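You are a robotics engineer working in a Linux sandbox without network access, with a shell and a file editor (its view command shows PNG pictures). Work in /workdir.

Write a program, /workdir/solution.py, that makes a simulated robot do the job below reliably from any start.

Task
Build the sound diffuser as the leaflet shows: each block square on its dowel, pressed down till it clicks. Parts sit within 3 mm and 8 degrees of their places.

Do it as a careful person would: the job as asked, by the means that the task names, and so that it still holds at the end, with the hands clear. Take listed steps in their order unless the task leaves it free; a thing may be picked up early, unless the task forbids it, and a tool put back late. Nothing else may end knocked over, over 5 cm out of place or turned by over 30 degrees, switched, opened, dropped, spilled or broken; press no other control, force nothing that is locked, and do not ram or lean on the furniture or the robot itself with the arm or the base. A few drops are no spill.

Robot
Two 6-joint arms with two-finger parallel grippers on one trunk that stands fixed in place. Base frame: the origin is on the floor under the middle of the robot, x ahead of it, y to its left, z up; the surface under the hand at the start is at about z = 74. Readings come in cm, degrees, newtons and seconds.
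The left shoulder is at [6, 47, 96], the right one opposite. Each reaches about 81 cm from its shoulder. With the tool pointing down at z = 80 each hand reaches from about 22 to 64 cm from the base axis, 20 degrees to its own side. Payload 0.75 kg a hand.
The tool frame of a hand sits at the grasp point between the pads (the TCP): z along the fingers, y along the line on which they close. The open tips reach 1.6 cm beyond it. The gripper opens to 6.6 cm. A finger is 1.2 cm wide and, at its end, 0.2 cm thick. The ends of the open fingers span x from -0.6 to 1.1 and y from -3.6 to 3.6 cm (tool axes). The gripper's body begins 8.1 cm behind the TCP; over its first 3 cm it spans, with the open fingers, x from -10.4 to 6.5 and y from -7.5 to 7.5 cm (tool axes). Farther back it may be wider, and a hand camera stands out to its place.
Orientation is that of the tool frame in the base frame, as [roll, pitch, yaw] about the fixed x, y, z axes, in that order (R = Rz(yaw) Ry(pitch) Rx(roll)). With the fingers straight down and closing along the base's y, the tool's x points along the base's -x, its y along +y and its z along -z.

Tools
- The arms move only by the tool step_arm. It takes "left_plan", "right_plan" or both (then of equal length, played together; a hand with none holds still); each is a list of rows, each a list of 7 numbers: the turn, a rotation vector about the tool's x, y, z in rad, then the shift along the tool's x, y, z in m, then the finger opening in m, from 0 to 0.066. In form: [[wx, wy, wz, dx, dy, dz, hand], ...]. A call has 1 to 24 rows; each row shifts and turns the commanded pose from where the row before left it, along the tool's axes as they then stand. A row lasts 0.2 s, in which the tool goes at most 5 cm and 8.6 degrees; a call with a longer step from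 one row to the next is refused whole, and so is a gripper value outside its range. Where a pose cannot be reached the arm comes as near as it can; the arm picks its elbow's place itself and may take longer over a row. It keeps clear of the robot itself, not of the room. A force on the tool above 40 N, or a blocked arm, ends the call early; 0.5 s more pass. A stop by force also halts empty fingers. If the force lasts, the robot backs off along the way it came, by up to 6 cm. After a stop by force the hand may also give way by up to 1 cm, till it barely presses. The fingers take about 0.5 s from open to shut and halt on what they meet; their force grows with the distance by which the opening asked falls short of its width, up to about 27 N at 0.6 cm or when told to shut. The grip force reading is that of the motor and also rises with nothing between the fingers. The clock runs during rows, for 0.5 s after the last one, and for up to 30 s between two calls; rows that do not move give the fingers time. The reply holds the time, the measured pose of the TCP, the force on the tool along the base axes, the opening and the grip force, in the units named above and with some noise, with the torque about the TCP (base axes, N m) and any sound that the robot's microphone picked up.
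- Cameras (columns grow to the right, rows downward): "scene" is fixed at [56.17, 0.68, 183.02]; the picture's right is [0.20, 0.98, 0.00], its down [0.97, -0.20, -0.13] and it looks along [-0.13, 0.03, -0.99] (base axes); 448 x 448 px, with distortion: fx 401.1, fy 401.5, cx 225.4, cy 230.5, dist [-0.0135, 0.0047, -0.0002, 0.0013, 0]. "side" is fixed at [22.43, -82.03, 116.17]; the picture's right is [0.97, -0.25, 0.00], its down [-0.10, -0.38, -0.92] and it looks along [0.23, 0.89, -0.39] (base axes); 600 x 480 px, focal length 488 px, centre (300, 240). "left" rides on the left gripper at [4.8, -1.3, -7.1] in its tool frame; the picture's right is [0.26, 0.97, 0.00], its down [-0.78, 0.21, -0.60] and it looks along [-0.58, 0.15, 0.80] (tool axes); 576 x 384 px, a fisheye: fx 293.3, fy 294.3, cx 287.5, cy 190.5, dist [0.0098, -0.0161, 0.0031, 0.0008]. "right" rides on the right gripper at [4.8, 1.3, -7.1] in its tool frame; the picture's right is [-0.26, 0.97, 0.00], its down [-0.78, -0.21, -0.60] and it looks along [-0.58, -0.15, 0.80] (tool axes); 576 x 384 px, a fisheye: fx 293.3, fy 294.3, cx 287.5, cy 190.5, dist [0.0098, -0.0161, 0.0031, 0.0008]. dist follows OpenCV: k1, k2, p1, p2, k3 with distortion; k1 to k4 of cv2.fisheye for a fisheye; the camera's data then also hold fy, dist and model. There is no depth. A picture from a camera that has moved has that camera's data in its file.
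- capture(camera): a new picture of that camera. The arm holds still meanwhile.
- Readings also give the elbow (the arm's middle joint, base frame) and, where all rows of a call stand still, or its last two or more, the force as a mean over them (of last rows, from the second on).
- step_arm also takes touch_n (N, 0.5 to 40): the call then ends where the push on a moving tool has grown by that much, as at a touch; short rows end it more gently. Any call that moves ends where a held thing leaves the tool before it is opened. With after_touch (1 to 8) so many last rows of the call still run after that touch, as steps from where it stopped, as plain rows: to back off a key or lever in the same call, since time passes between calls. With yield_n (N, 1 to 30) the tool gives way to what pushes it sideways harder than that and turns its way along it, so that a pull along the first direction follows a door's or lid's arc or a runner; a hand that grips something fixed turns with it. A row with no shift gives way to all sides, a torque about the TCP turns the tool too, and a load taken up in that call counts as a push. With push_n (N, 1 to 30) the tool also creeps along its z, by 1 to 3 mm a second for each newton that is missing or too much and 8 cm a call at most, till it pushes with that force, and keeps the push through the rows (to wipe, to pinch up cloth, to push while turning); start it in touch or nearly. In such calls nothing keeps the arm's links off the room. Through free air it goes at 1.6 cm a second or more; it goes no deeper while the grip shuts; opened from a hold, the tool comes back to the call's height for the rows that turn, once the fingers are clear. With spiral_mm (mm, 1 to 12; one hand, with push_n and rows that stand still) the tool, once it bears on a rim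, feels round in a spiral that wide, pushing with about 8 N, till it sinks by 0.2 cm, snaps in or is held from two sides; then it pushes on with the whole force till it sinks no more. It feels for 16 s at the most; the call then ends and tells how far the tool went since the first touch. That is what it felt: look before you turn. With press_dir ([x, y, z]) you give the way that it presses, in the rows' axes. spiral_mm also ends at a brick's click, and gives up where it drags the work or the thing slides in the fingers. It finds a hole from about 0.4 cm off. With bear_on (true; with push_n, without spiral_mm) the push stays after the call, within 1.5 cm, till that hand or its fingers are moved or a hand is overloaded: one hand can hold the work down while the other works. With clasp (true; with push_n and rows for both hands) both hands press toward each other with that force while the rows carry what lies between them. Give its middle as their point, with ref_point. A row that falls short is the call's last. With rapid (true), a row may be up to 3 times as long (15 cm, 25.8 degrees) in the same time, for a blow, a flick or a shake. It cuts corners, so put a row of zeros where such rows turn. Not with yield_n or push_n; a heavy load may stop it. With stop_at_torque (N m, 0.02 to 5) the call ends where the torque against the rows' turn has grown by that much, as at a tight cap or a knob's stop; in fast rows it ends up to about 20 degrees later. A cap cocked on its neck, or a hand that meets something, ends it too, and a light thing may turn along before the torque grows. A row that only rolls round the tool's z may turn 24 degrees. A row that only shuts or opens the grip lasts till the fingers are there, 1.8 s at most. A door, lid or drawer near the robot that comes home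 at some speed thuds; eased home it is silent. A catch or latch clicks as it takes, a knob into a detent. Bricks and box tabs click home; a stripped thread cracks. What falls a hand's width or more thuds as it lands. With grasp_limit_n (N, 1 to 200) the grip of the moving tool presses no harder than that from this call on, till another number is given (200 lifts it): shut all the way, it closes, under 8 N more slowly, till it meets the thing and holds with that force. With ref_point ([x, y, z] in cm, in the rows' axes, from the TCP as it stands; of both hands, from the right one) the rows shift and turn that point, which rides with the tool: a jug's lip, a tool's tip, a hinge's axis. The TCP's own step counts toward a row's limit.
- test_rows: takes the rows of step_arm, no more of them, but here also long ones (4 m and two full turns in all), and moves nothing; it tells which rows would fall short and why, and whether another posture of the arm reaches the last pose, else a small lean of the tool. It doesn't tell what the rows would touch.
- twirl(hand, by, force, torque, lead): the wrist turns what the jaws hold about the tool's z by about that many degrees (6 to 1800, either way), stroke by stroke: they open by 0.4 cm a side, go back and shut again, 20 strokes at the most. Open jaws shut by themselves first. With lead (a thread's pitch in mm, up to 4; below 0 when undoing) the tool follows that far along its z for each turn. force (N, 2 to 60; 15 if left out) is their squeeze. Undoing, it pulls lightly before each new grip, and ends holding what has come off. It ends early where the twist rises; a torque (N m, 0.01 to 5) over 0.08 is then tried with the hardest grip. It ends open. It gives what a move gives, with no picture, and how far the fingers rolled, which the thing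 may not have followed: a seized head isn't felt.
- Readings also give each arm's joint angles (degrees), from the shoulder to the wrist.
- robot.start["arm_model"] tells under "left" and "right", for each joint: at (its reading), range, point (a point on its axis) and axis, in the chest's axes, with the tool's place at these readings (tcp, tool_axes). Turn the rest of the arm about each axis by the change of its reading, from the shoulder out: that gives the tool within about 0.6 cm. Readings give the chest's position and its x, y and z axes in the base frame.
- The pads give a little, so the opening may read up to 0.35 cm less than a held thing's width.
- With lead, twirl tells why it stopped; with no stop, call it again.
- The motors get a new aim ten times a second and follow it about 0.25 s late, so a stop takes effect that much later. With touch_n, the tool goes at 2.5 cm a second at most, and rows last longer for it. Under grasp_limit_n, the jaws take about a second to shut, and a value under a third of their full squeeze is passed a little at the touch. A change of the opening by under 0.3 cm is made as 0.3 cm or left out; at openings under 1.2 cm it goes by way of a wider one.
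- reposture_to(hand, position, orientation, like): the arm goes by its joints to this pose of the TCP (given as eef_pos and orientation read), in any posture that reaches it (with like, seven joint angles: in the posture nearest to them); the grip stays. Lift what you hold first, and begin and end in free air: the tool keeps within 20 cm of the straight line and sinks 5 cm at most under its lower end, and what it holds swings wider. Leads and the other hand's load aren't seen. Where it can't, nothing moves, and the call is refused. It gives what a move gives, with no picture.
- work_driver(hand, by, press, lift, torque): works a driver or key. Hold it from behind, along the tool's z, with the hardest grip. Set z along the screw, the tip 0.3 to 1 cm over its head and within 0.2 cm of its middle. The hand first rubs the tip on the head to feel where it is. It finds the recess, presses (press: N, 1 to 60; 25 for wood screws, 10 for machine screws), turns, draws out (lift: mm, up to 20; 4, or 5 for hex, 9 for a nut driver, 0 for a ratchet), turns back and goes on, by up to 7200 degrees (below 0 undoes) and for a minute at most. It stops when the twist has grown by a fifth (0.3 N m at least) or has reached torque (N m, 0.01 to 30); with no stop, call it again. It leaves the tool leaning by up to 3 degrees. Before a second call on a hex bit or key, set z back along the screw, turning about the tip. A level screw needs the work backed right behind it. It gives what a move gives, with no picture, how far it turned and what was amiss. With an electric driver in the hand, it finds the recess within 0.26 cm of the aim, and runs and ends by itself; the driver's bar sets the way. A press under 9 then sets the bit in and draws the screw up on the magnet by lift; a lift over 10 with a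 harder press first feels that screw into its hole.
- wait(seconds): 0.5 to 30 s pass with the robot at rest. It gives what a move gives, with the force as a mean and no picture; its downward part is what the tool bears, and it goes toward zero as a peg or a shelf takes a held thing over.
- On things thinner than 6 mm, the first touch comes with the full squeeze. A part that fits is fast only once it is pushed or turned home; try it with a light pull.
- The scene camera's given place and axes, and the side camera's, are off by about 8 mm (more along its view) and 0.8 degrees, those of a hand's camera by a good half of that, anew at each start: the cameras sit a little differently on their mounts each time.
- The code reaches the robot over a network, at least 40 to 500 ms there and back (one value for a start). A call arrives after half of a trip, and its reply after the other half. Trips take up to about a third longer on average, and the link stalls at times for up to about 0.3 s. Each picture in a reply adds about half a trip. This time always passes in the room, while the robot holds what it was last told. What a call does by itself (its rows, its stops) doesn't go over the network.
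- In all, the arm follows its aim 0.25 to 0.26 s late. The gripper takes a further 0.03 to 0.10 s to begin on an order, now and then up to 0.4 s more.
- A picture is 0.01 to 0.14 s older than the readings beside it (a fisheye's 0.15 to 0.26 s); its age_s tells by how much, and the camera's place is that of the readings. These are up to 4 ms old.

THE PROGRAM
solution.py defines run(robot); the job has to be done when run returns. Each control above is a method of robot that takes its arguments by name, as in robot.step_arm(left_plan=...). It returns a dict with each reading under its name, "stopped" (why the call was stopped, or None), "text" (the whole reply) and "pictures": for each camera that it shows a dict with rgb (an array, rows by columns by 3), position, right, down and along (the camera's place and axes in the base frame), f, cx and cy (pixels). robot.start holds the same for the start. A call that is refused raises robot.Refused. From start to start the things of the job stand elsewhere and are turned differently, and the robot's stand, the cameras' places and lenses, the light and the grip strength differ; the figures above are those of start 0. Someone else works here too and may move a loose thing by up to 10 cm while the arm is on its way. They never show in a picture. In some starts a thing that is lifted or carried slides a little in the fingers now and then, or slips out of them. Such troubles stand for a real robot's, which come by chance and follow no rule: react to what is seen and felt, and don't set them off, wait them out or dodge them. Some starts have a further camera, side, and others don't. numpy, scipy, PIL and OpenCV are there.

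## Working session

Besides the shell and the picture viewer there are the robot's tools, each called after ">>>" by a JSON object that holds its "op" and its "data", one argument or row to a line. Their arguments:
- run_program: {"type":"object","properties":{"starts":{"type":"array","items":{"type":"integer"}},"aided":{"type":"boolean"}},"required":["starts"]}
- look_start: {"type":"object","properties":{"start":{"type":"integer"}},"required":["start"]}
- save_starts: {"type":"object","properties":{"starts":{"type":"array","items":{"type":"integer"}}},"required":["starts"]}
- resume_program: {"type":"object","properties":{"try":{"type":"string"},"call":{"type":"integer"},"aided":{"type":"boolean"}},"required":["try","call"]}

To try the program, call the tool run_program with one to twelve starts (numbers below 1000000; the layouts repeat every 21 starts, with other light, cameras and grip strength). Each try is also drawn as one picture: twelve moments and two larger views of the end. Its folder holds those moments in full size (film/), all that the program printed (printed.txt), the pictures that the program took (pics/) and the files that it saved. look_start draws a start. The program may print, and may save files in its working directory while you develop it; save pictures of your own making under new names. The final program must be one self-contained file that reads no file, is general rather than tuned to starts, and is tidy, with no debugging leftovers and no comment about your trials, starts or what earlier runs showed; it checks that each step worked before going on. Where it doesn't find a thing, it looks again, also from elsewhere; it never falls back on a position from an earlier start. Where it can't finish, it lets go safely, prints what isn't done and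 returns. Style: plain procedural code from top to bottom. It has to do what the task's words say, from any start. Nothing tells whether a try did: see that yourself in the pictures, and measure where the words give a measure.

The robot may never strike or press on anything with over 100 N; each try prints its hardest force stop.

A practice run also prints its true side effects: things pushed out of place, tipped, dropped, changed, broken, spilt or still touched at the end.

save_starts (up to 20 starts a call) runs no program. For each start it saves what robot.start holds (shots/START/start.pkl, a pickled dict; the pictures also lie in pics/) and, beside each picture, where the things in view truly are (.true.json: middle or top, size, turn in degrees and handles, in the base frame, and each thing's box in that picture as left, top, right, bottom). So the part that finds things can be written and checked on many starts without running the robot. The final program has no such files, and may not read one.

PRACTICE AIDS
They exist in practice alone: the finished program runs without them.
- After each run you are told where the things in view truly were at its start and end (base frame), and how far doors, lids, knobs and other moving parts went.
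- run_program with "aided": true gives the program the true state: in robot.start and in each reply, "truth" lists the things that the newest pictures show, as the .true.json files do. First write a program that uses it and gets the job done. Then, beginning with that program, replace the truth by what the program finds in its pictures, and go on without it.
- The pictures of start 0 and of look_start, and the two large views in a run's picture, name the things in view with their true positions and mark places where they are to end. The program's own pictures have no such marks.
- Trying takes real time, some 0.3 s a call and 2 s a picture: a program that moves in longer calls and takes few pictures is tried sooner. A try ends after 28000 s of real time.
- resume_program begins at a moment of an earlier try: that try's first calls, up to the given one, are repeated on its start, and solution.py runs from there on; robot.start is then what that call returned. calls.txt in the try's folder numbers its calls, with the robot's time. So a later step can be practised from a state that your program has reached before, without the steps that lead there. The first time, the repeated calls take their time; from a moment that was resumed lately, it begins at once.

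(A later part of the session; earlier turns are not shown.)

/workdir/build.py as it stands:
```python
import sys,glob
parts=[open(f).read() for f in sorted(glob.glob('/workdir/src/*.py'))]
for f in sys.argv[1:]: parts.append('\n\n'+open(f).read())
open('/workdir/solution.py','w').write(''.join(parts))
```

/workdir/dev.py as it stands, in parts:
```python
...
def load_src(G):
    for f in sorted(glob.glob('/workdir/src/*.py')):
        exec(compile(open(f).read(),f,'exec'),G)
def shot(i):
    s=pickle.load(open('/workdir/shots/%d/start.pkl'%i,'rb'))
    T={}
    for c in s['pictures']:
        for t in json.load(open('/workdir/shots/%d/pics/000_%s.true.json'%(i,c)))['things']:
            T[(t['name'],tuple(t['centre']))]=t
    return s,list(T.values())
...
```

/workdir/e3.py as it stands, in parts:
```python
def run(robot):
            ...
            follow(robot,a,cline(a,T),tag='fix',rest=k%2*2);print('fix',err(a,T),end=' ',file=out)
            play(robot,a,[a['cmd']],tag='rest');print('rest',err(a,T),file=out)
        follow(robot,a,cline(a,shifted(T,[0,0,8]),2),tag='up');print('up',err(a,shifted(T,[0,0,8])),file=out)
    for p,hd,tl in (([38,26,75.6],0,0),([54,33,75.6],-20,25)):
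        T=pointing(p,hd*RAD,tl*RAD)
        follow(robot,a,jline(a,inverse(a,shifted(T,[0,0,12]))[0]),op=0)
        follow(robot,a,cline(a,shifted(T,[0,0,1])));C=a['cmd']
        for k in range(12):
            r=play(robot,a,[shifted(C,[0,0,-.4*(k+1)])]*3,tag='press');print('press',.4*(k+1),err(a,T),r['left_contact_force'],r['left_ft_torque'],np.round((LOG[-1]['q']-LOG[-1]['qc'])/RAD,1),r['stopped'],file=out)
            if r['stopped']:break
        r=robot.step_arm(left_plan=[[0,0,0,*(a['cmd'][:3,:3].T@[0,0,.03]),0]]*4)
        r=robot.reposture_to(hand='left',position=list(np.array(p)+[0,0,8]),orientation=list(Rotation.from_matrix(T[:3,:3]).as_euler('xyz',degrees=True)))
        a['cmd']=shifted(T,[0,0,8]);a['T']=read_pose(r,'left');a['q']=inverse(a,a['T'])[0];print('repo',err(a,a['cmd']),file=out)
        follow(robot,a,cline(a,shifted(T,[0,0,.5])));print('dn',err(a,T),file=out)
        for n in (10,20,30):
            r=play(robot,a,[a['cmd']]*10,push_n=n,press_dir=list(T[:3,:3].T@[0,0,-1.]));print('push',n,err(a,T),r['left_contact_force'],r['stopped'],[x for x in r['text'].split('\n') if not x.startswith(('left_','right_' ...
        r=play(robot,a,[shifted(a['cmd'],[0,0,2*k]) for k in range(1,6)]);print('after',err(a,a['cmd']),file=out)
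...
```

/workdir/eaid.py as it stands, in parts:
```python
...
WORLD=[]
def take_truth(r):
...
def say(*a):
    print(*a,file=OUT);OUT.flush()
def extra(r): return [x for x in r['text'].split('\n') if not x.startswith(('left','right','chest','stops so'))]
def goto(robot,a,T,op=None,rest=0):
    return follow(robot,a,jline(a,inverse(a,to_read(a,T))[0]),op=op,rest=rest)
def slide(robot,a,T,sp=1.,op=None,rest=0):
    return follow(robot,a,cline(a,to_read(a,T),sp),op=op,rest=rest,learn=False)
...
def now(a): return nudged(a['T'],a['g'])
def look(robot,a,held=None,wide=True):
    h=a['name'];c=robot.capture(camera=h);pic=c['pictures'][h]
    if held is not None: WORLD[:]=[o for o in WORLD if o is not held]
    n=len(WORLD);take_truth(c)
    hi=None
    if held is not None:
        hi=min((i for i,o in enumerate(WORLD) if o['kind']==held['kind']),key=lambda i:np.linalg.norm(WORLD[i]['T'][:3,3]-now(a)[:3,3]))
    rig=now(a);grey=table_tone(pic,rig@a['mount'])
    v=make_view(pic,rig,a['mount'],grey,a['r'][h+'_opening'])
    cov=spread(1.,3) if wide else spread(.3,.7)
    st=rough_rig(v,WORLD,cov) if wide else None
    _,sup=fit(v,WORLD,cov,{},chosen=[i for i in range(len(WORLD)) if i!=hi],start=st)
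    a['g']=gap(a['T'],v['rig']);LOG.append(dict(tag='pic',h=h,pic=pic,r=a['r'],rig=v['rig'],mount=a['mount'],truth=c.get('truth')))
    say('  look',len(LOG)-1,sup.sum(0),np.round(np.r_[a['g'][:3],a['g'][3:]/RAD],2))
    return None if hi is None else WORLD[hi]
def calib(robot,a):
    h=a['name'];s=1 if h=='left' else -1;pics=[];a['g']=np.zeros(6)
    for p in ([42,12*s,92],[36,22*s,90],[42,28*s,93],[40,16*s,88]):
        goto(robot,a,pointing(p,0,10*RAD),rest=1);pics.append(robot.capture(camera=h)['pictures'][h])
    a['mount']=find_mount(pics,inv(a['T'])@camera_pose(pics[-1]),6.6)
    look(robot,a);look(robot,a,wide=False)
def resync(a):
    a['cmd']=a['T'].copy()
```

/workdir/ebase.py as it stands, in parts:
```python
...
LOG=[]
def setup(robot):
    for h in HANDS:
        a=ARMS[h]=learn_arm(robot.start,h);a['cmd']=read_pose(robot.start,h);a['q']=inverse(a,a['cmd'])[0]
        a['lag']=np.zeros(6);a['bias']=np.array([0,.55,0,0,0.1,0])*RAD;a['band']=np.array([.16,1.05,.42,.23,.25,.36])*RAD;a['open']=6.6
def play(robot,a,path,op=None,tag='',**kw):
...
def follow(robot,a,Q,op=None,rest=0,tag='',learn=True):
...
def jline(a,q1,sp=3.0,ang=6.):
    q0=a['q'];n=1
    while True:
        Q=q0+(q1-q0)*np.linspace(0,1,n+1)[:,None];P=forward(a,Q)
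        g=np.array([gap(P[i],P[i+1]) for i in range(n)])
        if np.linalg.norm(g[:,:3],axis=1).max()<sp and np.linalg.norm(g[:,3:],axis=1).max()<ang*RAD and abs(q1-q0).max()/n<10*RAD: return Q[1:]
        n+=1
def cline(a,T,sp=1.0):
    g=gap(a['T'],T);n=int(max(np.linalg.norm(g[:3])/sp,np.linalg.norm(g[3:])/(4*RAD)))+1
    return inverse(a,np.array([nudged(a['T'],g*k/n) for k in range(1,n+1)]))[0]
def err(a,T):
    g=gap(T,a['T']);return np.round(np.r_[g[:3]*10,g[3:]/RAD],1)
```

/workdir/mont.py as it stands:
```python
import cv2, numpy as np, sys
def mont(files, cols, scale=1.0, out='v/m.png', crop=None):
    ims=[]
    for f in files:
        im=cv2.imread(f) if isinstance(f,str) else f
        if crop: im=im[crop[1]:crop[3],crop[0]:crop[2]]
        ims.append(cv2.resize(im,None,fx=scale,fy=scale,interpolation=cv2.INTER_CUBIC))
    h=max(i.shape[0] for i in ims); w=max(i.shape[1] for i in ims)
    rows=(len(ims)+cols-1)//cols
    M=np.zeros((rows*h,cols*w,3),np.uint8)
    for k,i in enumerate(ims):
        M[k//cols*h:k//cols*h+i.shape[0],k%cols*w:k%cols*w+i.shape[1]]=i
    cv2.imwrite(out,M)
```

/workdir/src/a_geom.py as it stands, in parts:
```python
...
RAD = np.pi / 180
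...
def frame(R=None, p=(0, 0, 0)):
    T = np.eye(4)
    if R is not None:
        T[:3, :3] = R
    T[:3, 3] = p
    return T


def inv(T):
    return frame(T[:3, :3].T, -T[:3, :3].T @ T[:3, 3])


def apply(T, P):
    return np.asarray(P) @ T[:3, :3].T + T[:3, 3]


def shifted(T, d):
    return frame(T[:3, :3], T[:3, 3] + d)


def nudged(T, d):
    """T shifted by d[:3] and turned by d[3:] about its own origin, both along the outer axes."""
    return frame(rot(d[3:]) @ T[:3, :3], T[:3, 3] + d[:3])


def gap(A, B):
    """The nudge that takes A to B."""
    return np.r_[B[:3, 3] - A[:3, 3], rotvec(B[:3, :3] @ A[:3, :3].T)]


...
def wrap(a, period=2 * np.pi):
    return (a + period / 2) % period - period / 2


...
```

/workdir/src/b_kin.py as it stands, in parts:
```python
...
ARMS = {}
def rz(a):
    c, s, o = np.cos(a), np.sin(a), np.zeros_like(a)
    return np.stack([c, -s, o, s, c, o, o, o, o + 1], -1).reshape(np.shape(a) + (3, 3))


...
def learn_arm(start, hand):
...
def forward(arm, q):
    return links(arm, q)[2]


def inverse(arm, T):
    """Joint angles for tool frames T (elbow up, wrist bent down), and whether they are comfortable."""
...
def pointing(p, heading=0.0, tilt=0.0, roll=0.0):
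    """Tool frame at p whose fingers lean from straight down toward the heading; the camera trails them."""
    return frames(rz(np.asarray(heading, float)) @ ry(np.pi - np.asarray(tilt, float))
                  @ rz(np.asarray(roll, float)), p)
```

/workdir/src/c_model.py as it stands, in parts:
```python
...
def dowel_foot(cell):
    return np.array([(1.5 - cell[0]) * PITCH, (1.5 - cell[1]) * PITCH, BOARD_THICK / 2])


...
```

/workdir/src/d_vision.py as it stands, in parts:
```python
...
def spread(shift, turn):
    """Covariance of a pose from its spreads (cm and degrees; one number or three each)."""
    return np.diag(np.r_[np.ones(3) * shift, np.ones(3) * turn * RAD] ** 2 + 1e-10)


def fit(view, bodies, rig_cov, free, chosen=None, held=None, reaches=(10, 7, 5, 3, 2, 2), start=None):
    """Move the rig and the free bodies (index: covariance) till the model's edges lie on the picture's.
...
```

View /workdir/v/a.png

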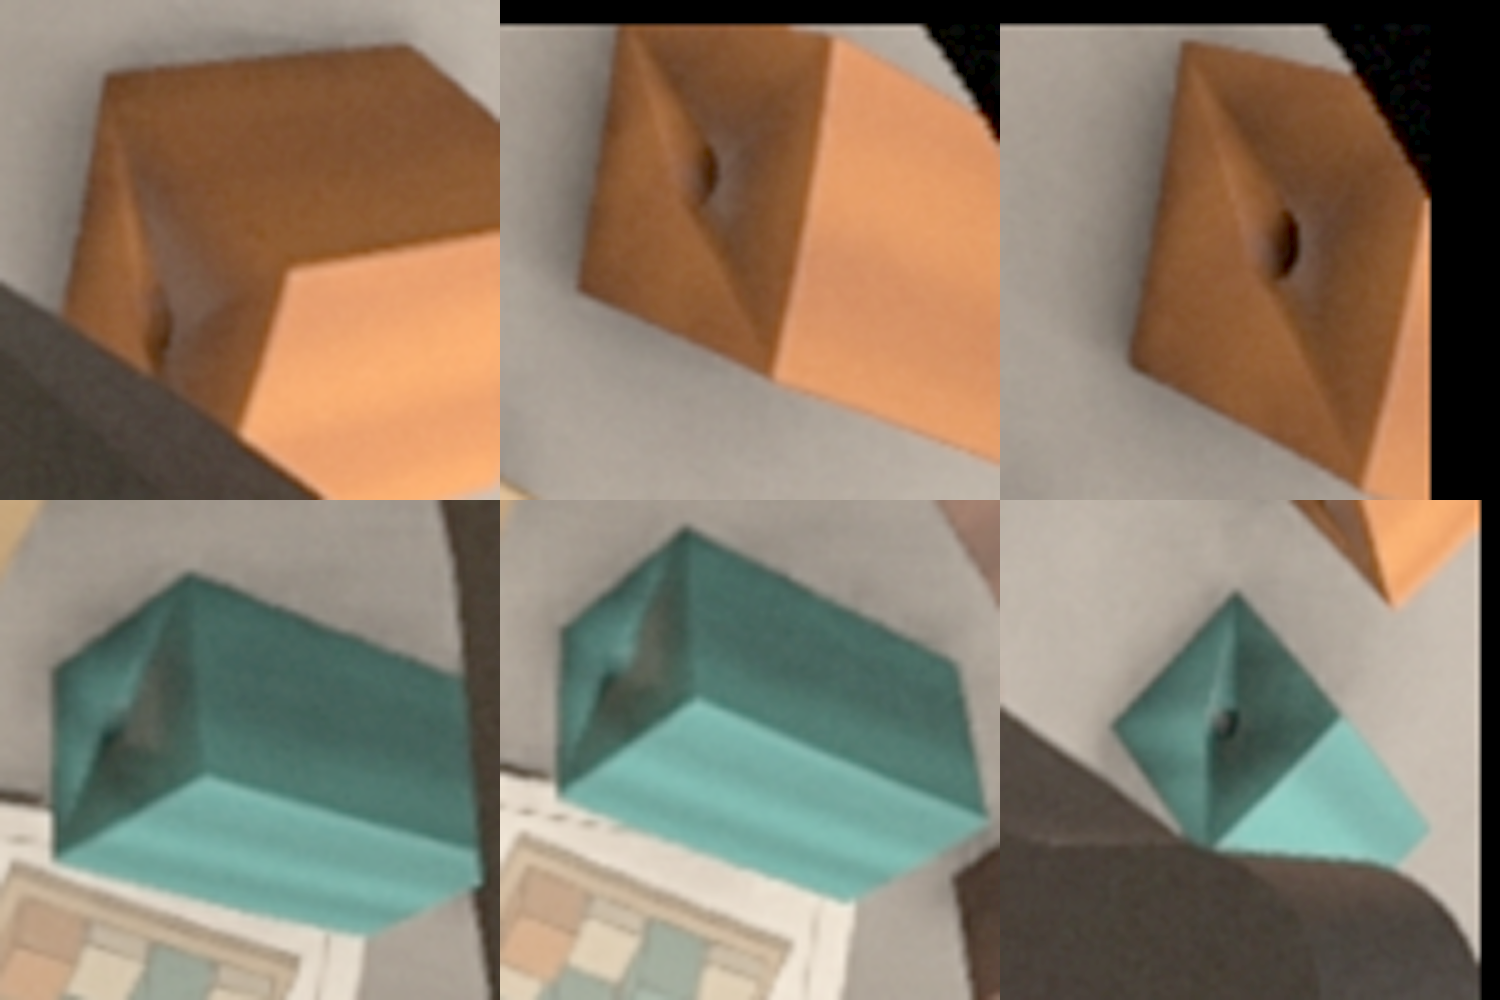

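```bash
cd /workdir
python3 - <<'EOF'
s=open('/workdir/eaid.py').read()
s=s.replace("""    _,sup=fit(v,WORLD,cov,{},chosen=[i for i in range(len(WORLD)) if i!=hi],start=st)
""","""    _,sup=fit(v,WORLD,cov,{},chosen=[i for i in range(len(WORLD)) if i!=hi],start=st)
    if hi is not None: fit(v,WORLD,spread(.001,.001),{hi:spread(.1,1)},chosen=[hi],reaches=(4,3,2,2))
""").replace("    say('  look'","    if wide: say('  look'")
open('/workdir/eaid.py','w').write(s)
EOF
cat > e5.py <<'EOF'
def run(robot):
    global OUT
    OUT=open('out.txt','w');np.set_printoptions(precision=2,suppress=True,linewidth=200)
    setup(robot);take_truth(robot.start)
    a=ARMS['right'];a['g']=np.zeros(6);goto(robot,a,pointing([25,-50,105]))
    a=ARMS['left'];calib(robot,a);take_truth(robot.capture(camera='scene'))
    board=[b for b in WORLD if b['kind']=='board'][0]
    creams=sorted([b for b in WORLD if b['kind']=='cream'],key=lambda b:-b['T'][1,3])
    for b,cell,offs in zip(creams,[(3,2),(3,0)],[[(0,0),(.1,0),(0,.1),(-.15,0),(0,-.15),(.2,0),(0,.2),(-.2,0),(0,-.2),(-.1,-.1),(.12,.12),(0,0)],[(.3,0)]]):
        p=b['T'][:3,3];y=np.arctan2(b['T'][1,0],b['T'][0,0]);y=wrap(y+.6,np.pi/2)-.6
        G=pointing(p+[0,0,1.25-.1],y,0)@frame(None,[-.4,0,0])
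        goto(robot,a,shifted(G,[0,0,7]),op=6.6,rest=1);look(robot,a)
        slide(robot,a,shifted(G,[0,0,3]),rest=1);look(robot,a,wide=False)
        slide(robot,a,G,.6);say('at grasp',gap(G,now(a)),a['r']['left_contact_force'])
        r=play(robot,a,[a['cmd']],op=0);say('shut',r['left_opening'],r['left_gripper_force'],r['left_contact_force'],extra(r))
        slide(robot,a,shifted(G,[0,0,8]),2,rest=1);b=look(robot,a,b,False);say('held',b['t'],a['r']['left_opening'])
        grip=inv(now(a))@b['T'];say(grip)
        by=np.arctan2(board['T'][1,0],board['T'][0,0])
        Y=np.arctan2(b['T'][1,0],b['T'][0,0]);by=Y+wrap(by-Y,np.pi/2)
        seat=frame(rz(by),apply(board['T'],dowel_foot(cell))+[0,0,1.25])
        goto(robot,a,shifted(seat,[0,0,5])@inv(grip),rest=1);b=look(robot,a,b)
        def rel():
            g=gap(frame(seat[:3,:3],apply(board['T'],dowel_foot(cell))),b['T']@frame(None,[0,0,-1.25]));return np.r_[g[:3],g[3:]/RAD]
        for n,off in enumerate(offs):
            grip=inv(now(a))@b['T'];seat[:3,3]=apply(board['T'],dowel_foot(cell))+[0,0,1.25]
            slide(robot,a,shifted(seat,[*off,2.6])@inv(grip),.5,rest=1)
            slide(robot,a,shifted(seat,[*off,1.9])@inv(grip),.25,rest=1);b=look(robot,a,b,False);grip=inv(now(a))@b['T']
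            say('try',off,'over',rel())
            f0=a['r']['left_contact_force'][2]
            for k in range(12):
                e=(seat[:3,3]+[*off,0]-(now(a)@grip)[:3,3])*[1,1,0]
                r=play(robot,a,[shifted(a['cmd'],e*.5+[0,0,-.2])]*2);h=(now(a)@grip)[:3,3]-seat[:3,3]
                say('   down',h,r['left_contact_force'],extra(r)[1:])
                if r['left_contact_force'][2]-f0>6 or h[2]<.8: break
            b=look(robot,a,b,False);say('  end',rel(),b['t']['centre'],board['t']['centre'])
            if len(offs)==1:
                r=play(robot,a,[a['cmd']]*3,push_n=15,spiral_mm=5);say('spiral',r['left_contact_force'],r['stopped'],extra(r));b=look(robot,a,b,False);say('  end',rel(),b['t']['centre'],board['t']['centre'])
            elif n<len(offs)-1: slide(robot,a,shifted(now(a),[0,0,2]),.5,rest=1);b=look(robot,a,b,False)
            else:
                for k in range(14):
                    r=play(robot,a,[shifted(a['cmd'],[-.03,.02,-.2])]*2);h=(now(a)@grip)[:3,3]-seat[:3,3];b=look(robot,a,b,False)
                    say('   press',h,r['left_contact_force'],rel(),extra(r)[1:],r['stopped'])
                    if r['stopped']: resync(a);break
                    if 'click' in r['text']: break
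        if not r['stopped']: play(robot,a,[a['T']]*2)
        play(robot,a,[a['cmd']],op=6.0);slide(robot,a,shifted(now(a),[0,0,5]),1.5,rest=1);b=look(robot,a,b,False);say('released',rel(),b['t'],board['t'])
        pickle.dump(LOG,open('log.pkl','wb'))
EOF
python3 build.py ebase.py eaid.py e5.py; python3 -c "import solution"
```

```text
(no output)
```

>>> {"op": "run_program", "data": {
  "starts": [2],
  "aided": true
}}

```text
start 2: the program ran to its end; ended at 298 s after 221 calls; force stops 0; side effects: none; picture: runs/008_start2/film.png
truly, at the start (base frame, cm): diffuser board middle [49.5, 7.0, 74.6], turned -90.0 degrees; cream diffuser block middle [31.3, 5.2, 75.2], turned -10.0 degrees; cream diffuser block middle [30.7, -14.0, 75.2], turned 176.0 degrees; cream diffuser block middle [50.6, -7.4, 75.2], turned 155.0 degrees; cream diffuser block middle [33.7, -2.5, 75.2], turned -3.0 degrees; orange diffuser block middle [37.1, 35.8, 76.0], turned 161.0 degrees; orange diffuser block middle [33.5, 17.8, 76.0], turned 105.0 degrees; orange diffuser block middle [56.0, 41.8, 76.0], turned -21.0 degrees; orange diffuser block middle [58.7, -13.8, 76.0], turned -21.0 degrees; teal diffuser block middle [59.9, 22.7, 76.0], turned 73.0 degrees; teal diffuser block middle [39.4, -19.6, 76.0], turned 18.0 degrees; teal diffuser block middle [44.7, 41.4, 76.0], turned 83.0 degrees; teal diffuser block middle [40.1, -11.3, 76.0], turned -155.0 degrees; brown diffuser block middle [48.1, 25.0, 76.0], turned -39.0 degrees; brown diffuser block middle [62.8, 34.4, 76.0], turned 172.0 degrees; brown diffuser block middle [59.2, -25.7, 76.0], turned 106.0 degrees
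truly, at the end (base frame, cm): diffuser board middle [48.6, 7.4, 74.6], turned -94.0 degrees; cream diffuser block middle [40.9, 5.8, 76.5], turned 0.0 degrees; cream diffuser block middle [30.7, -14.0, 75.2], turned 176.0 degrees; cream diffuser block middle [50.6, -7.4, 75.2], turned 155.0 degrees; cream diffuser block middle [41.5, 14.2, 76.5], turned -5.0 degrees; orange diffuser block middle [37.1, 35.8, 76.0], turned 161.0 degrees; orange diffuser block middle [33.5, 17.8, 76.0], turned 105.0 degrees; orange diffuser block middle [56.0, 41.8, 76.0], turned -21.0 degrees; orange diffuser block middle [58.7, -13.8, 76.0], turned -21.0 degrees; teal diffuser block middle [59.9, 22.7, 76.0], turned 73.0 degrees; teal diffuser block middle [39.4, -19.6, 76.0], turned 18.0 degrees; teal diffuser block middle [44.7, 41.4, 76.0], turned 83.0 degrees; teal diffuser block middle [40.1, -11.3, 76.0], turned -155.0 degrees; brown diffuser block middle [48.1, 25.0, 76.0], turned -39.0 degrees; brown diffuser block middle [62.8, 34.4, 76.0], turned 172.0 degrees; brown diffuser block middle [59.2, -25.7, 76.0], turned 106.0 degrees
```

```bash
cd /workdir; cat runs/008_start2/out.txt | cut -c1-330
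```

```text
  look 5 [470. 437.] [ 0.06 -0.17 -0.06  1.32 -1.55 -1.54]
  look 8 [603. 529.] [ 0.04 -0.11 -0.18  0.94 -1.49 -1.56]
at grasp [-0.    0.16 -0.25  0.01  0.    0.01] [-2.0, 4.5, 1.5]
shut 3.94 32.7 [-2.6, 4.1, 1.4] ['clock: 27.9']
held {'name': 'cream diffuser block', 'centre': [31.3, 5.3, 83.2], 'size': [4.0, 4.0, 2.5], 'yaw': -9.0, 'tilt': 1, 'foot_top_z': [81.9, 84.4]} 3.94
[[-1.    0.    0.01  0.48]
 [ 0.    1.    0.01  0.03]
 [-0.01  0.01 -1.    0.93]
 [ 0.    0.    0.    1.  ]]
  look 16 [243. 198.] [-0.02 -0.13 -0.19  1.33 -1.66 -1.39]
try (0, 0) over [-0.08  0.12  1.81  0.34  0.06  0.43]
   down [-0.18  0.22  1.32] [-4.3, 5.9, 0.6] []
   down [-0.18  0.15  1.21] [-4.8, 4.6, 1.3] []
   down [-0.09  0.04  0.89] [-4.4, 3.8, 0.3] []
   down [-0.05 -0.03  0.78] [-1.9, 3.3, 1.6] []
  end [-0.05 -0.04  0.8   0.29  0.34  0.35] [42.1, 4.8, 77.3] [49.5, 7.0, 74.6]
try (0.1, 0) over [ 0.24  0.16  1.93  0.12 -0.11  0.22]
   down [ 0.22 -0.07  1.79] [-2.8, 4.4, 1.3] []
   down [ 0.24 -0.13  1.65] [-1.7, 0.0, 0.7] []
   down [ 0.32 -0.25  1.59] [1.1, -1.4, 0.4] []
   down [ 0.11 -0.07  1.2 ] [0.7, -1.5, 2.9] []
   down [-0.03 -0.    0.88] [0.4, -1.8, 0.3] []
   down [-0.   -0.03  0.84] [-1.1, 1.8, 1.3] []
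   down [ 0.03 -0.05  0.78] [-0.9, 1.1, 0.0] []
  end [-0.06 -0.03  0.72  0.15 -0.66  0.14] [42.0, 5.0, 77.3] [49.5, 7.1, 74.6]
try (0, 0.1) over [ 0.18 -0.01  2.   -0.39 -0.17  0.32]
   down [0.16 0.05 1.78] [2.0, -1.5, 0.9] []
   down [0.14 0.08 1.6 ] [1.3, -1.3, 0.8] []
   down [0.14 0.11 1.47] [2.2, -1.7, 0.9] []
   down [0.17 0.08 1.41] [1.1, -1.5, 1.4] []
   down [0.08 0.08 1.16] [1.3, -0.9, 4.3] []
   down [-0.06  0.09  0.97] [1.3, -1.6, 1.9] []
   down [-0.13  0.19  0.62] [-2.1, 2.7, 1.7] []
  end [-0.09  0.    0.63 -0.43 -0.08  1.06] [41.7, 5.5, 77.1] [49.3, 7.3, 74.6]
try (-0.15, 0) over [-0.19 -0.    1.89 -0.63 -0.26 -0.2 ]
   down [-0.26  0.04  1.72] [0.7, -0.9, 2.1] []
   down [-0.29  0.08  1.47] [0.1, 1.0, 2.7] []
   down [-0.3   0.09  1.26] [-1.3, 3.0, 2.3] []
   down [-0.24  0.08  1.23] [-2.8, 4.2, 3.2] []
   down [-0.24  0.15  0.58] [-3.0, 3.8, 1.7] []
  end [-0.1   0.01  0.58 -0.25  0.06  0.19] [41.6, 5.6, 77.1] [49.2, 7.4, 74.6]
try (0, -0.15) over [-0.05 -0.11  1.87  0.16 -0.1   0.14]
   down [-0.13 -0.04  1.52] [-1.1, 0.7, 1.6] []
   down [-0.18 -0.02  1.19] [-2.6, 3.8, 1.3] []
   down [-0.11 -0.08  1.14] [-4.3, 5.7, 3.3] []
   down [-0.   -0.16  1.08] [-5.4, 7.5, 4.8] []
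   down [-0.05 -0.14  0.53] [-3.6, 4.8, 1.2] []
  end [-0.08 -0.02  0.61  0.22  0.44  0.73] [41.4, 5.6, 77.1] [49.0, 7.4, 74.6]
try (0.2, 0) over [ 0.27 -0.03  1.77 -0.19 -0.27 -0.21]
   down [0.3  0.01 1.66] [1.3, -0.9, 0.8] []
   down [0.28 0.05 1.48] [-0.8, 0.4, 1.5] []
   down [0.31 0.01 1.39] [0.3, -0.1, 1.7] []
   down [0.32 0.01 1.37] [-0.3, 0.4, 8.8] []
  end [ 0.28 -0.01  1.35 -0.15 -0.43  0.06] [41.6, 5.8, 77.8] [48.9, 7.5, 74.6]
try (0, 0.2) over [ 0.1   0.23  1.84 -0.16 -0.21 -0.24]
   down [0.09 0.25 1.75] [-3.5, 3.2, 1.2] []
   down [0.08 0.13 1.68] [-1.9, 2.5, 1.6] []
   down [0.1  0.1  1.62] [-1.2, 0.9, 1.8] []
   down [0.12 0.05 1.46] [1.5, -1.6, -0.1] []
   down [0.09 0.06 1.3 ] [1.9, -0.6, 2.0] []
   down [-0.03  0.1   1.06] [1.8, -1.1, 1.7] []
   down [-0.02  0.09  0.91] [0.7, -1.9, 0.9] []
   down [-0.04  0.1   0.71] [0.8, -1.4, 1.0] []
  end [-0.11  0.    0.65 -0.22 -0.72 -0.04] [41.3, 5.9, 77.2] [48.9, 7.5, 74.6]
try (-0.2, 0) over [ 0.05 -0.07  2.   -0.25 -0.55 -0.28]
   down [ 0.08 -0.09  1.84] [1.3, -2.4, 1.4] []
   down [ 0.   -0.04  1.62] [1.5, -1.5, 1.0] []
   down [-0.08  0.06  1.36] [0.6, -1.9, 0.3] []
   down [-0.13  0.01  1.26] [1.1, -1.5, 1.4] []
   down [-0.12 -0.02  1.22] [-0.2, 0.4, 1.0] []
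   down [-0.11  0.03  1.04] [1.2, -0.9, 1.0] []
   down [-0.14  0.02  0.8 ] [-0.2, -0.2, 2.0] []
   down [-0.15  0.02  0.6 ] [0.9, 0.9, 1.5] []
  end [-0.12 -0.04  0.54 -0.35  0.57  0.08] [41.0, 6.1, 77.2] [48.7, 7.7, 74.6]
try (0, -0.2) over [ 0.07 -0.37  2.09 -0.2  -0.12  0.15]
   down [ 0.17 -0.46  2.08] [0.2, 0.0, 1.2] []
   down [ 0.07 -0.35  1.72] [0.7, -1.1, 1.2] []
   down [ 0.08 -0.37  1.64] [1.3, -1.1, 1.2] []
   down [-0.02 -0.24  1.38] [1.8, -1.7, 8.1] []
  end [-0.06 -0.27  1.37 -0.29 -0.39  0.18] [40.9, 6.0, 77.9] [48.6, 7.8, 74.6]
try (-0.1, -0.1) over [ 0.18 -0.33  2.17 -0.5  -0.6   0.1 ]
   down [ 0.11 -0.27  1.88] [1.4, -1.4, 1.0] []
   down [-0.04 -0.12  1.53] [1.7, -2.4, 0.6] []
   down [-0.03 -0.16  1.48] [1.9, -0.8, 1.2] []
   down [-0.11 -0.07  1.25] [-0.8, 0.3, 0.8] []
   down [-0.08 -0.11  1.22] [0.6, 0.4, 4.4] []
   down [-0.04 -0.15  1.18] [1.0, 0.6, 7.7] []
  end [-0.1  -0.1   1.21 -0.42 -0.94  0.2 ] [40.9, 6.1, 77.7] [48.6, 7.7, 74.6]
try (0.12, 0.12) over [ 0.4   0.01  2.07 -0.37 -0.23  0.11]
   down [0.41 0.05 1.92] [1.3, -1.0, 1.4] []
   down [0.36 0.11 1.69] [1.5, -1.5, 1.5] []
   down [0.21 0.27 1.39] [0.7, -0.1, 1.3] []
   down [0.21 0.18 1.35] [0.5, 0.0, 1.4] []
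   down [0.2  0.13 1.3 ] [0.2, 0.8, 3.4] []
   down [0.09 0.06 1.17] [-1.9, 1.1, 4.2] []
   down [0.07 0.02 0.84] [-0.2, 0.3, 1.2] []
   down [ 0.12 -0.01  0.74] [0.1, -0.8, 1.9] []
  end [-0.04 -0.05  0.68 -0.27 -0.57  0.09] [41.0, 6.2, 77.2] [48.6, 7.7, 74.6]
try (0, 0) over [ 0.02  0.06  1.98 -0.23 -0.06 -0.1 ]
   down [0.03 0.01 1.85] [-4.0, 3.7, 1.4] []
   down [ 0.09 -0.07  1.67] [-2.4, 3.5, 0.6] []
   down [ 0.17 -0.15  1.65] [0.1, 0.3, 1.8] []
   down [ 0.13 -0.14  1.46] [1.0, -0.2, 1.4] []
   down [ 0.1  -0.12  1.31] [0.3, -0.2, 1.6] []
   down [ 0.06 -0.08  1.24] [2.4, -2.1, 12.2] []
  end [ 0.05 -0.11  1.24 -0.63 -0.42 -0.24] [41.1, 6.1, 77.7] [48.7, 7.7, 74.6]
   press [ 0.15 -0.1   1.22] [1.8, -0.2, 14.2] [ 0.05 -0.11  1.23 -0.59 -0.49 -0.19] [] None
   press [ 0.15 -0.12  1.13] [1.9, -0.8, 14.4] [ 0.   -0.1   1.14 -0.48 -0.23 -0.27] [] None
   press [ 0.11 -0.09  1.12] [0.0, 0.1, 14.9] [ 0.   -0.1   1.14 -0.52 -0.24 -0.29] [] None
   press [ 0.02 -0.01  0.42] [1.7, -1.0, 2.4] [-0.1   0.01  0.33 -0.58  0.11 -1.11] [] None
   press [-0.04  0.18 -0.02] [1.2, 0.0, 1.4] [-0.11 -0.    0.07 -0.51  1.4  -0.86] [] None
   press [-0.13  0.1  -0.07] [1.1, -1.1, 3.8] [-0.08 -0.03 -0.01 -0.64  0.25 -1.02] [] None
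   press [-0.08  0.11 -0.1 ] [0.9, 0.5, 7.7] [-0.09 -0.05 -0.04 -0.59  0.28 -1.01] [] None
   press [-0.08  0.12 -0.17] [1.7, -0.3, 11.6] [-0.01 -0.06 -0.07 -0.64 -0.44 -1.03] ['heard: snap'] None
   press [-0.09  0.11 -0.19] [1.1, 0.9, 13.9] [ 0.04 -0.07 -0.04 -0.6  -0.02 -1.12] [] None
   press [-0.1   0.11 -0.18] [-0.7, 1.2, 15.7] [-0.09 -0.03 -0.13 -0.39  0.71 -0.88] [] None
   press [-0.07  0.08 -0.2 ] [-1.5, 3.2, 16.8] [-0.08 -0.04 -0.12 -0.43  0.43 -0.81] [] None
   press [-0.07  0.06 -0.23] [-0.5, 1.9, 19.2] [-0.1  -0.05 -0.12 -0.3   0.75 -0.74] [] None
   press [-0.07 -0.05 -0.25] [-1.1, 2.7, 19.4] [-0.1  -0.02 -0.13 -0.45 -1.03 -1.17] [] None
   press [ 0.05 -0.03 -0.29] [-2.4, 3.1, 20.2] [-0.1  -0.02 -0.12 -0.17  0.57 -0.79] [] None
released [-0.02 -0.02 -0.06 -0.22 -0.28 -0.95] {'name': 'cream diffuser block', 'centre': [41.1, 6.1, 76.5], 'size': [4.0, 4.0, 2.5], 'yaw': -1.0, 'tilt': 0, 'foot_top_z': [75.2, 77.7]} {'name': 'diffuser board', 'centre': [48.7, 7.5, 74.6], 'size': [19.0, 21.4, 1.2], 'yaw': -95.0, 'tilt': 0, 'foot_top_z': [74.0, 75.2]}
  look 192 [538. 397.] [ 0.08 -0.13 -0.23  0.99 -1.54 -1.18]
at grasp [-0.06  0.13 -0.21  0.01  0.   -0.01] [-2.4, 3.4, 1.5]
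shut 3.94 32.8 [-3.5, 5.2, 2.5] ['clock: 264.3']
held {'name': 'cream diffuser block', 'centre': [33.7, -2.6, 82.9], 'size': [4.0, 4.0, 2.5], 'yaw': -3.0, 'tilt': 0, 'foot_top_z': [81.7, 84.2]} 3.94
[[-1.   -0.    0.02  0.38]
 [-0.    1.    0.02  0.02]
 [-0.02  0.02 -1.    1.05]
 [ 0.    0.    0.    1.  ]]
  look 200 [331. 246.] [-0.05 -0.04 -0.18  1.18 -1.63 -1.79]
try (0.3, 0) over [ 0.4  -0.17  2.16 -0.24 -0.08  0.17]
   down [ 0.36 -0.11  1.98] [0.8, -1.5, 0.6] []
   down [ 0.35 -0.09  1.83] [0.8, -0.6, 1.6] []
   down [ 0.28 -0.02  1.59] [1.3, -1.1, 1.4] []
   down [0.27 0.03 1.3 ] [-1.1, 0.6, 2.2] []
   down [0.28 0.03 1.28] [-2.0, 2.1, 7.7] []
   down [0.29 0.03 1.28] [-3.1, 2.6, 10.5] []
  end [ 0.24  0.05  1.3  -0.23  0.05 -0.01] [42.1, 14.5, 77.8] [48.7, 7.5, 74.6]
spiral [-0.7, -0.4, 3.7] stopped in row 3 (left hand): it sank and bears again, or is held from two sides; the commanded pose is now the measured one ['clock: 293.1', 'the left tool went since the first touch: [-0.6, -0.25, -1.49]', 'heard: snap', 'stopped in row 3 (left hand): it sank and bears again, or is held from two sides;
  end [-0.11  0.03  0.04 -0.27 -0.34  0.05] [41.5, 14.2, 76.5] [48.6, 7.4, 74.6]
released [-0.12  0.01  0.   -0.42 -0.13  0.01] {'name': 'cream diffuser block', 'centre': [41.5, 14.2, 76.5], 'size': [4.0, 4.0, 2.5], 'yaw': -5.0, 'tilt': 0, 'foot_top_z': [75.2, 77.7]} {'name': 'diffuser board', 'centre': [48.6, 7.4, 74.6], 'size': [19.0, 21.4, 1.2], 'yaw': -94.0, 'tilt': 0, 'foot_top_z': [74.0, 75.2]}
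```

```bash
cd /workdir
cat > t5.py <<'EOF'
from dev import *
load_src(globals())
st=shot(2)[0]
def jac(arm,q):
    T=forward(arm,q);return np.array([gap(T,forward(arm,q+1e-5*e))/1e-5 for e in np.eye(6)]).T
X=[];Y=[];Q=[]
for f in ('006','008','007'):
    try:L=pickle.load(open('runs/%s_start2/log.pkl'%f,'rb'))
    except Exception: continue
    for l in L:
        if 'qc' not in l or l['h']!='left' or l['r']['stopped'] or 'push' in l['r']['text']: continue
        arm=learn_arm(st,'left');J=jac(arm,l['q']);J[:3]/=100
        tau=J.T@np.r_[l['r']['left_contact_force'],l['r']['left_ft_torque']]
        X.append(l['q']-l['qc']);Y.append(tau);Q.append(l['q'])
X=np.array(X);Y=np.array(Y);print(len(X))
W=1500;im=np.full((1000,W,3),255,np.uint8)
for j in range(6):
    x=np.clip(X[:,j]/RAD,-3.5,3.5);y=Y[:,j];sx=240/np.percentile(abs(x),99.5);sy=240/np.percentile(abs(y),99.5)
    ox,oy=250+500*(j%3),250+500*(j//3)
    cv2.line(im,(ox-240,oy),(ox+240,oy),(200,200,200));cv2.line(im,(ox,oy-240),(ox,oy+240),(200,200,200))
    cv2.putText(im,'j%d x%.2f deg y%.2f Nm'%(j,240/sx,240/sy),(ox-240,oy-225),0,.6,(0,0,255))
    for a,b in zip(x,y): cv2.circle(im,(int(ox+np.clip(a*sx,-245,245)),int(oy-np.clip(b*sy,-245,245))),2,(0,0,0),-1)
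cv2.imwrite('v/a.png',im)
EOF
python3 t5.py
```

```text
270
```

View /workdir/v/a.png

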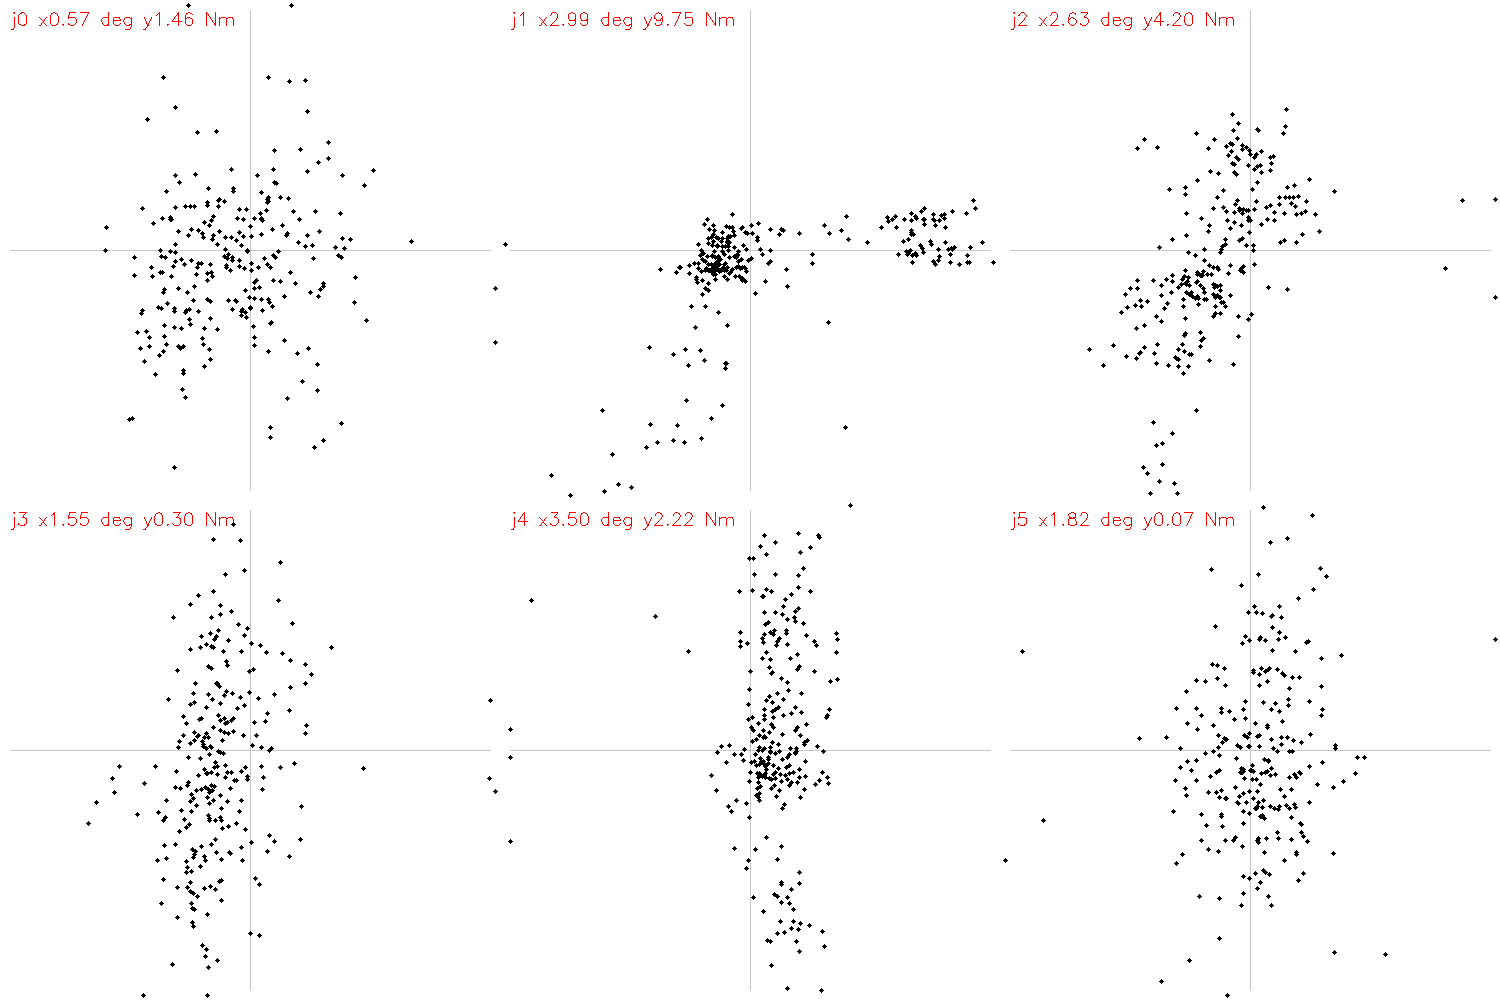

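```bash
cd /workdir; cat > e6.py <<'EOF'
def jac(arm,q):
    T=forward(arm,q);return np.array([gap(T,forward(arm,q+1e-5*e))/1e-5 for e in np.eye(6)]).T
def pulse(robot,a,T,sp,hold,relax,gain):
    Q=cline(a,T,sp);d=Q[-1]-a['q'];s=np.clip(d/(.04*RAD),-1,1)
    C=[q-a['bias']+a['band']*s for q in Q];C+=[C[-1]]*hold+[Q[-1]-a['bias']]*relax
    play(robot,a,list(forward(a,np.array(C))),tag='pulse');e=a['q']-Q[-1];LOG[-1].update(goal=Q[-1],d=d,e=e,band=a['band'].copy(),bias=a['bias'].copy(),hold=hold,relax=relax)
    m=abs(d)>.1*RAD
    a['bias']=a['bias']+gain*e*m*.5;a['band']=a['band']-gain*e*s*m*.5
def run(robot):
    global OUT
    OUT=open('out.txt','w');np.set_printoptions(precision=2,suppress=True,linewidth=200)
    setup(robot);rng=np.random.default_rng(0)
    a=ARMS['right'];follow(robot,a,jline(a,inverse(a,pointing([25,-50,105]))[0]))
    a=ARMS['left']
    for p,hd,tl in (([44,14,90],0,0),([55,2,90],0,42),([48,6,90],-90,40)):
        T=pointing(p,hd*RAD,tl*RAD)
        follow(robot,a,jline(a,inverse(a,shifted(T,[0,0,4]))[0]),tag='far')
        for hold,relax in ((1,1),(2,1),(0,0)):
            pulse(robot,a,shifted(T,[0,0,3]),1.,hold,relax,.3);pulse(robot,a,T,1.,hold,relax,.3);U=T;E=[]
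            for k in range(8):
                U=nudged(U,np.r_[rng.normal(size=2)*.15,-.8 if k%4<3 else 0,rng.normal(size=3)*.4*RAD])
                pulse(robot,a,U,.4,hold,relax,.3);e0=err(a,U)
                play(robot,a,[a['cmd']]*3,tag='rest');E.append(np.r_[e0[:3],err(a,U)[:3]])
            say(p,hold,relax,np.sqrt((np.array(E)**2).mean(0)),a['bias']/RAD,a['band']/RAD)
    K=np.array([43,265,227,10.5,37,10.5])
    for p,hd,tl,sc in (([38,26,75.6],0,0,1),([54,33,75.2],-16,40,1),([54,33,75.2],-16,40,.5),([54,33,75.2],-70,40,.25),([54,33,75.2],-70,40,.6)):
        T=pointing(p,hd*RAD,tl*RAD)
        follow(robot,a,jline(a,inverse(a,shifted(T,[0,0,12]))[0]),op=0)
        pulse(robot,a,shifted(T,[0,0,1]),2.,1,1,.3)
        for k in range(6):
            pulse(robot,a,shifted(a['T'],[0,0,-.4]),.4,1,0,0)
            if LOG[-1]['e'][1]<-.15*RAD and a['r']['left_contact_force'][2]>3.5: break
        q0=a['q'];T0=a['T'];J=jac(a,q0);J[:3]/=100;say('press',p,hd,tl,sc,T0[:3,3],q0/RAD)
        for F in (4,8,12,16,20,24):
            tau=J.T@[0,0,-F,0,0,0];dq=tau/K*[1,1,1,sc,sc,sc]
            r=play(robot,a,[forward(a,q0-a['bias']+dq+a['band']*np.clip(tau/.3,-1,1))]*4,tag='force')
            J1=jac(a,a['q']);J1[:3]/=100
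            say('  ',F,err(a,T0),r['left_contact_force'],r['left_ft_torque'],'defl',(LOG[-1]['qc']-a['q']+a['bias'])/RAD,'tau',-J1.T@np.r_[r['left_contact_force'],r['left_ft_torque']],bool(r['stopped']))
            if r['stopped']: resync(a);break
            if np.abs(err(a,T0)[:3]).max()>15: break
        if not r['stopped']: play(robot,a,[forward(a,(q0+LOG[-1]['qc'])/2),forward(a,q0)])
        pulse(robot,a,shifted(T,[0,0,6]),2.,1,1,0)
    pickle.dump(LOG,open('log.pkl','wb'))
EOF
python3 build.py ebase.py eaid.py e6.py; python3 -c "import solution"
```

```text
(no output)
```

>>> {"op": "run_program", "data": {
  "starts": [2],
  "aided": true
}}

```text
start 2: the program crashed; ended at 355 s after 202 calls; force stops 0; side effects: none; picture: runs/009_start2/film.png
truly, at the start (base frame, cm): diffuser board middle [49.5, 7.0, 74.6], turned -90.0 degrees; cream diffuser block middle [31.3, 5.2, 75.2], turned -10.0 degrees; cream diffuser block middle [30.7, -14.0, 75.2], turned 176.0 degrees; cream diffuser block middle [50.6, -7.4, 75.2], turned 155.0 degrees; cream diffuser block middle [33.7, -2.5, 75.2], turned -3.0 degrees; orange diffuser block middle [37.1, 35.8, 76.0], turned 161.0 degrees; orange diffuser block middle [33.5, 17.8, 76.0], turned 105.0 degrees; orange diffuser block middle [56.0, 41.8, 76.0], turned -21.0 degrees; orange diffuser block middle [58.7, -13.8, 76.0], turned -21.0 degrees; teal diffuser block middle [59.9, 22.7, 76.0], turned 73.0 degrees; teal diffuser block middle [39.4, -19.6, 76.0], turned 18.0 degrees; teal diffuser block middle [44.7, 41.4, 76.0], turned 83.0 degrees; teal diffuser block middle [40.1, -11.3, 76.0], turned -155.0 degrees; brown diffuser block middle [48.1, 25.0, 76.0], turned -39.0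 degrees; brown diffuser block middle [62.8, 34.4, 76.0], turned 172.0 degrees; brown diffuser block middle [59.2, -25.7, 76.0], turned 106.0 degrees
truly, at the end (base frame, cm): diffuser board middle [49.5, 7.0, 74.6], turned -90.0 degrees; cream diffuser block middle [31.3, 5.2, 75.2], turned -10.0 degrees; cream diffuser block middle [30.7, -14.0, 75.2], turned 176.0 degrees; cream diffuser block middle [50.6, -7.4, 75.2], turned 155.0 degrees; cream diffuser block middle [33.7, -2.5, 75.2], turned -3.0 degrees; orange diffuser block middle [37.1, 35.8, 76.0], turned 161.0 degrees; orange diffuser block middle [33.5, 17.8, 76.0], turned 105.0 degrees; orange diffuser block middle [56.0, 41.8, 76.0], turned -21.0 degrees; orange diffuser block middle [58.7, -13.8, 76.0], turned -21.0 degrees; teal diffuser block middle [59.9, 22.7, 76.0], turned 73.0 degrees; teal diffuser block middle [39.4, -19.6, 76.0], turned 18.0 degrees; teal diffuser block middle [44.7, 41.4, 76.0], turned 83.0 degrees; teal diffuser block middle [40.1, -11.3, 76.0], turned -155.0 degrees; brown diffuser block middle [48.1, 25.0, 76.0], turned -39.0 degrees; brown diffuser block middle [62.8, 34.4, 76.0], turned 172.0 degrees; brown diffuser block middle [59.2, -25.7, 76.0], turned 106.0 degrees
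Traceback (most recent call last):
  File "solution.py", line 693, in run
    follow(robot,a,jline(a,inverse(a,shifted(T,[0,0,12]))[0]),op=0)
    ~~~~~~^^^^^^^^^^^^^^^^^^^^^^^^^^^^^^^^^^^^^^^^^^^^^^^^^^^^^^^^^
  File "solution.py", line 595, in follow
    r=play(robot,a,P+[P[-1]]*rest,op,tag)
  File "solution.py", line 585, in play
    r=robot.step_arm(**{h+'_plan':rows[:24]},**kw);rows=rows[24:]
Refused: row 1 steps farther than a row can; nothing moved
```

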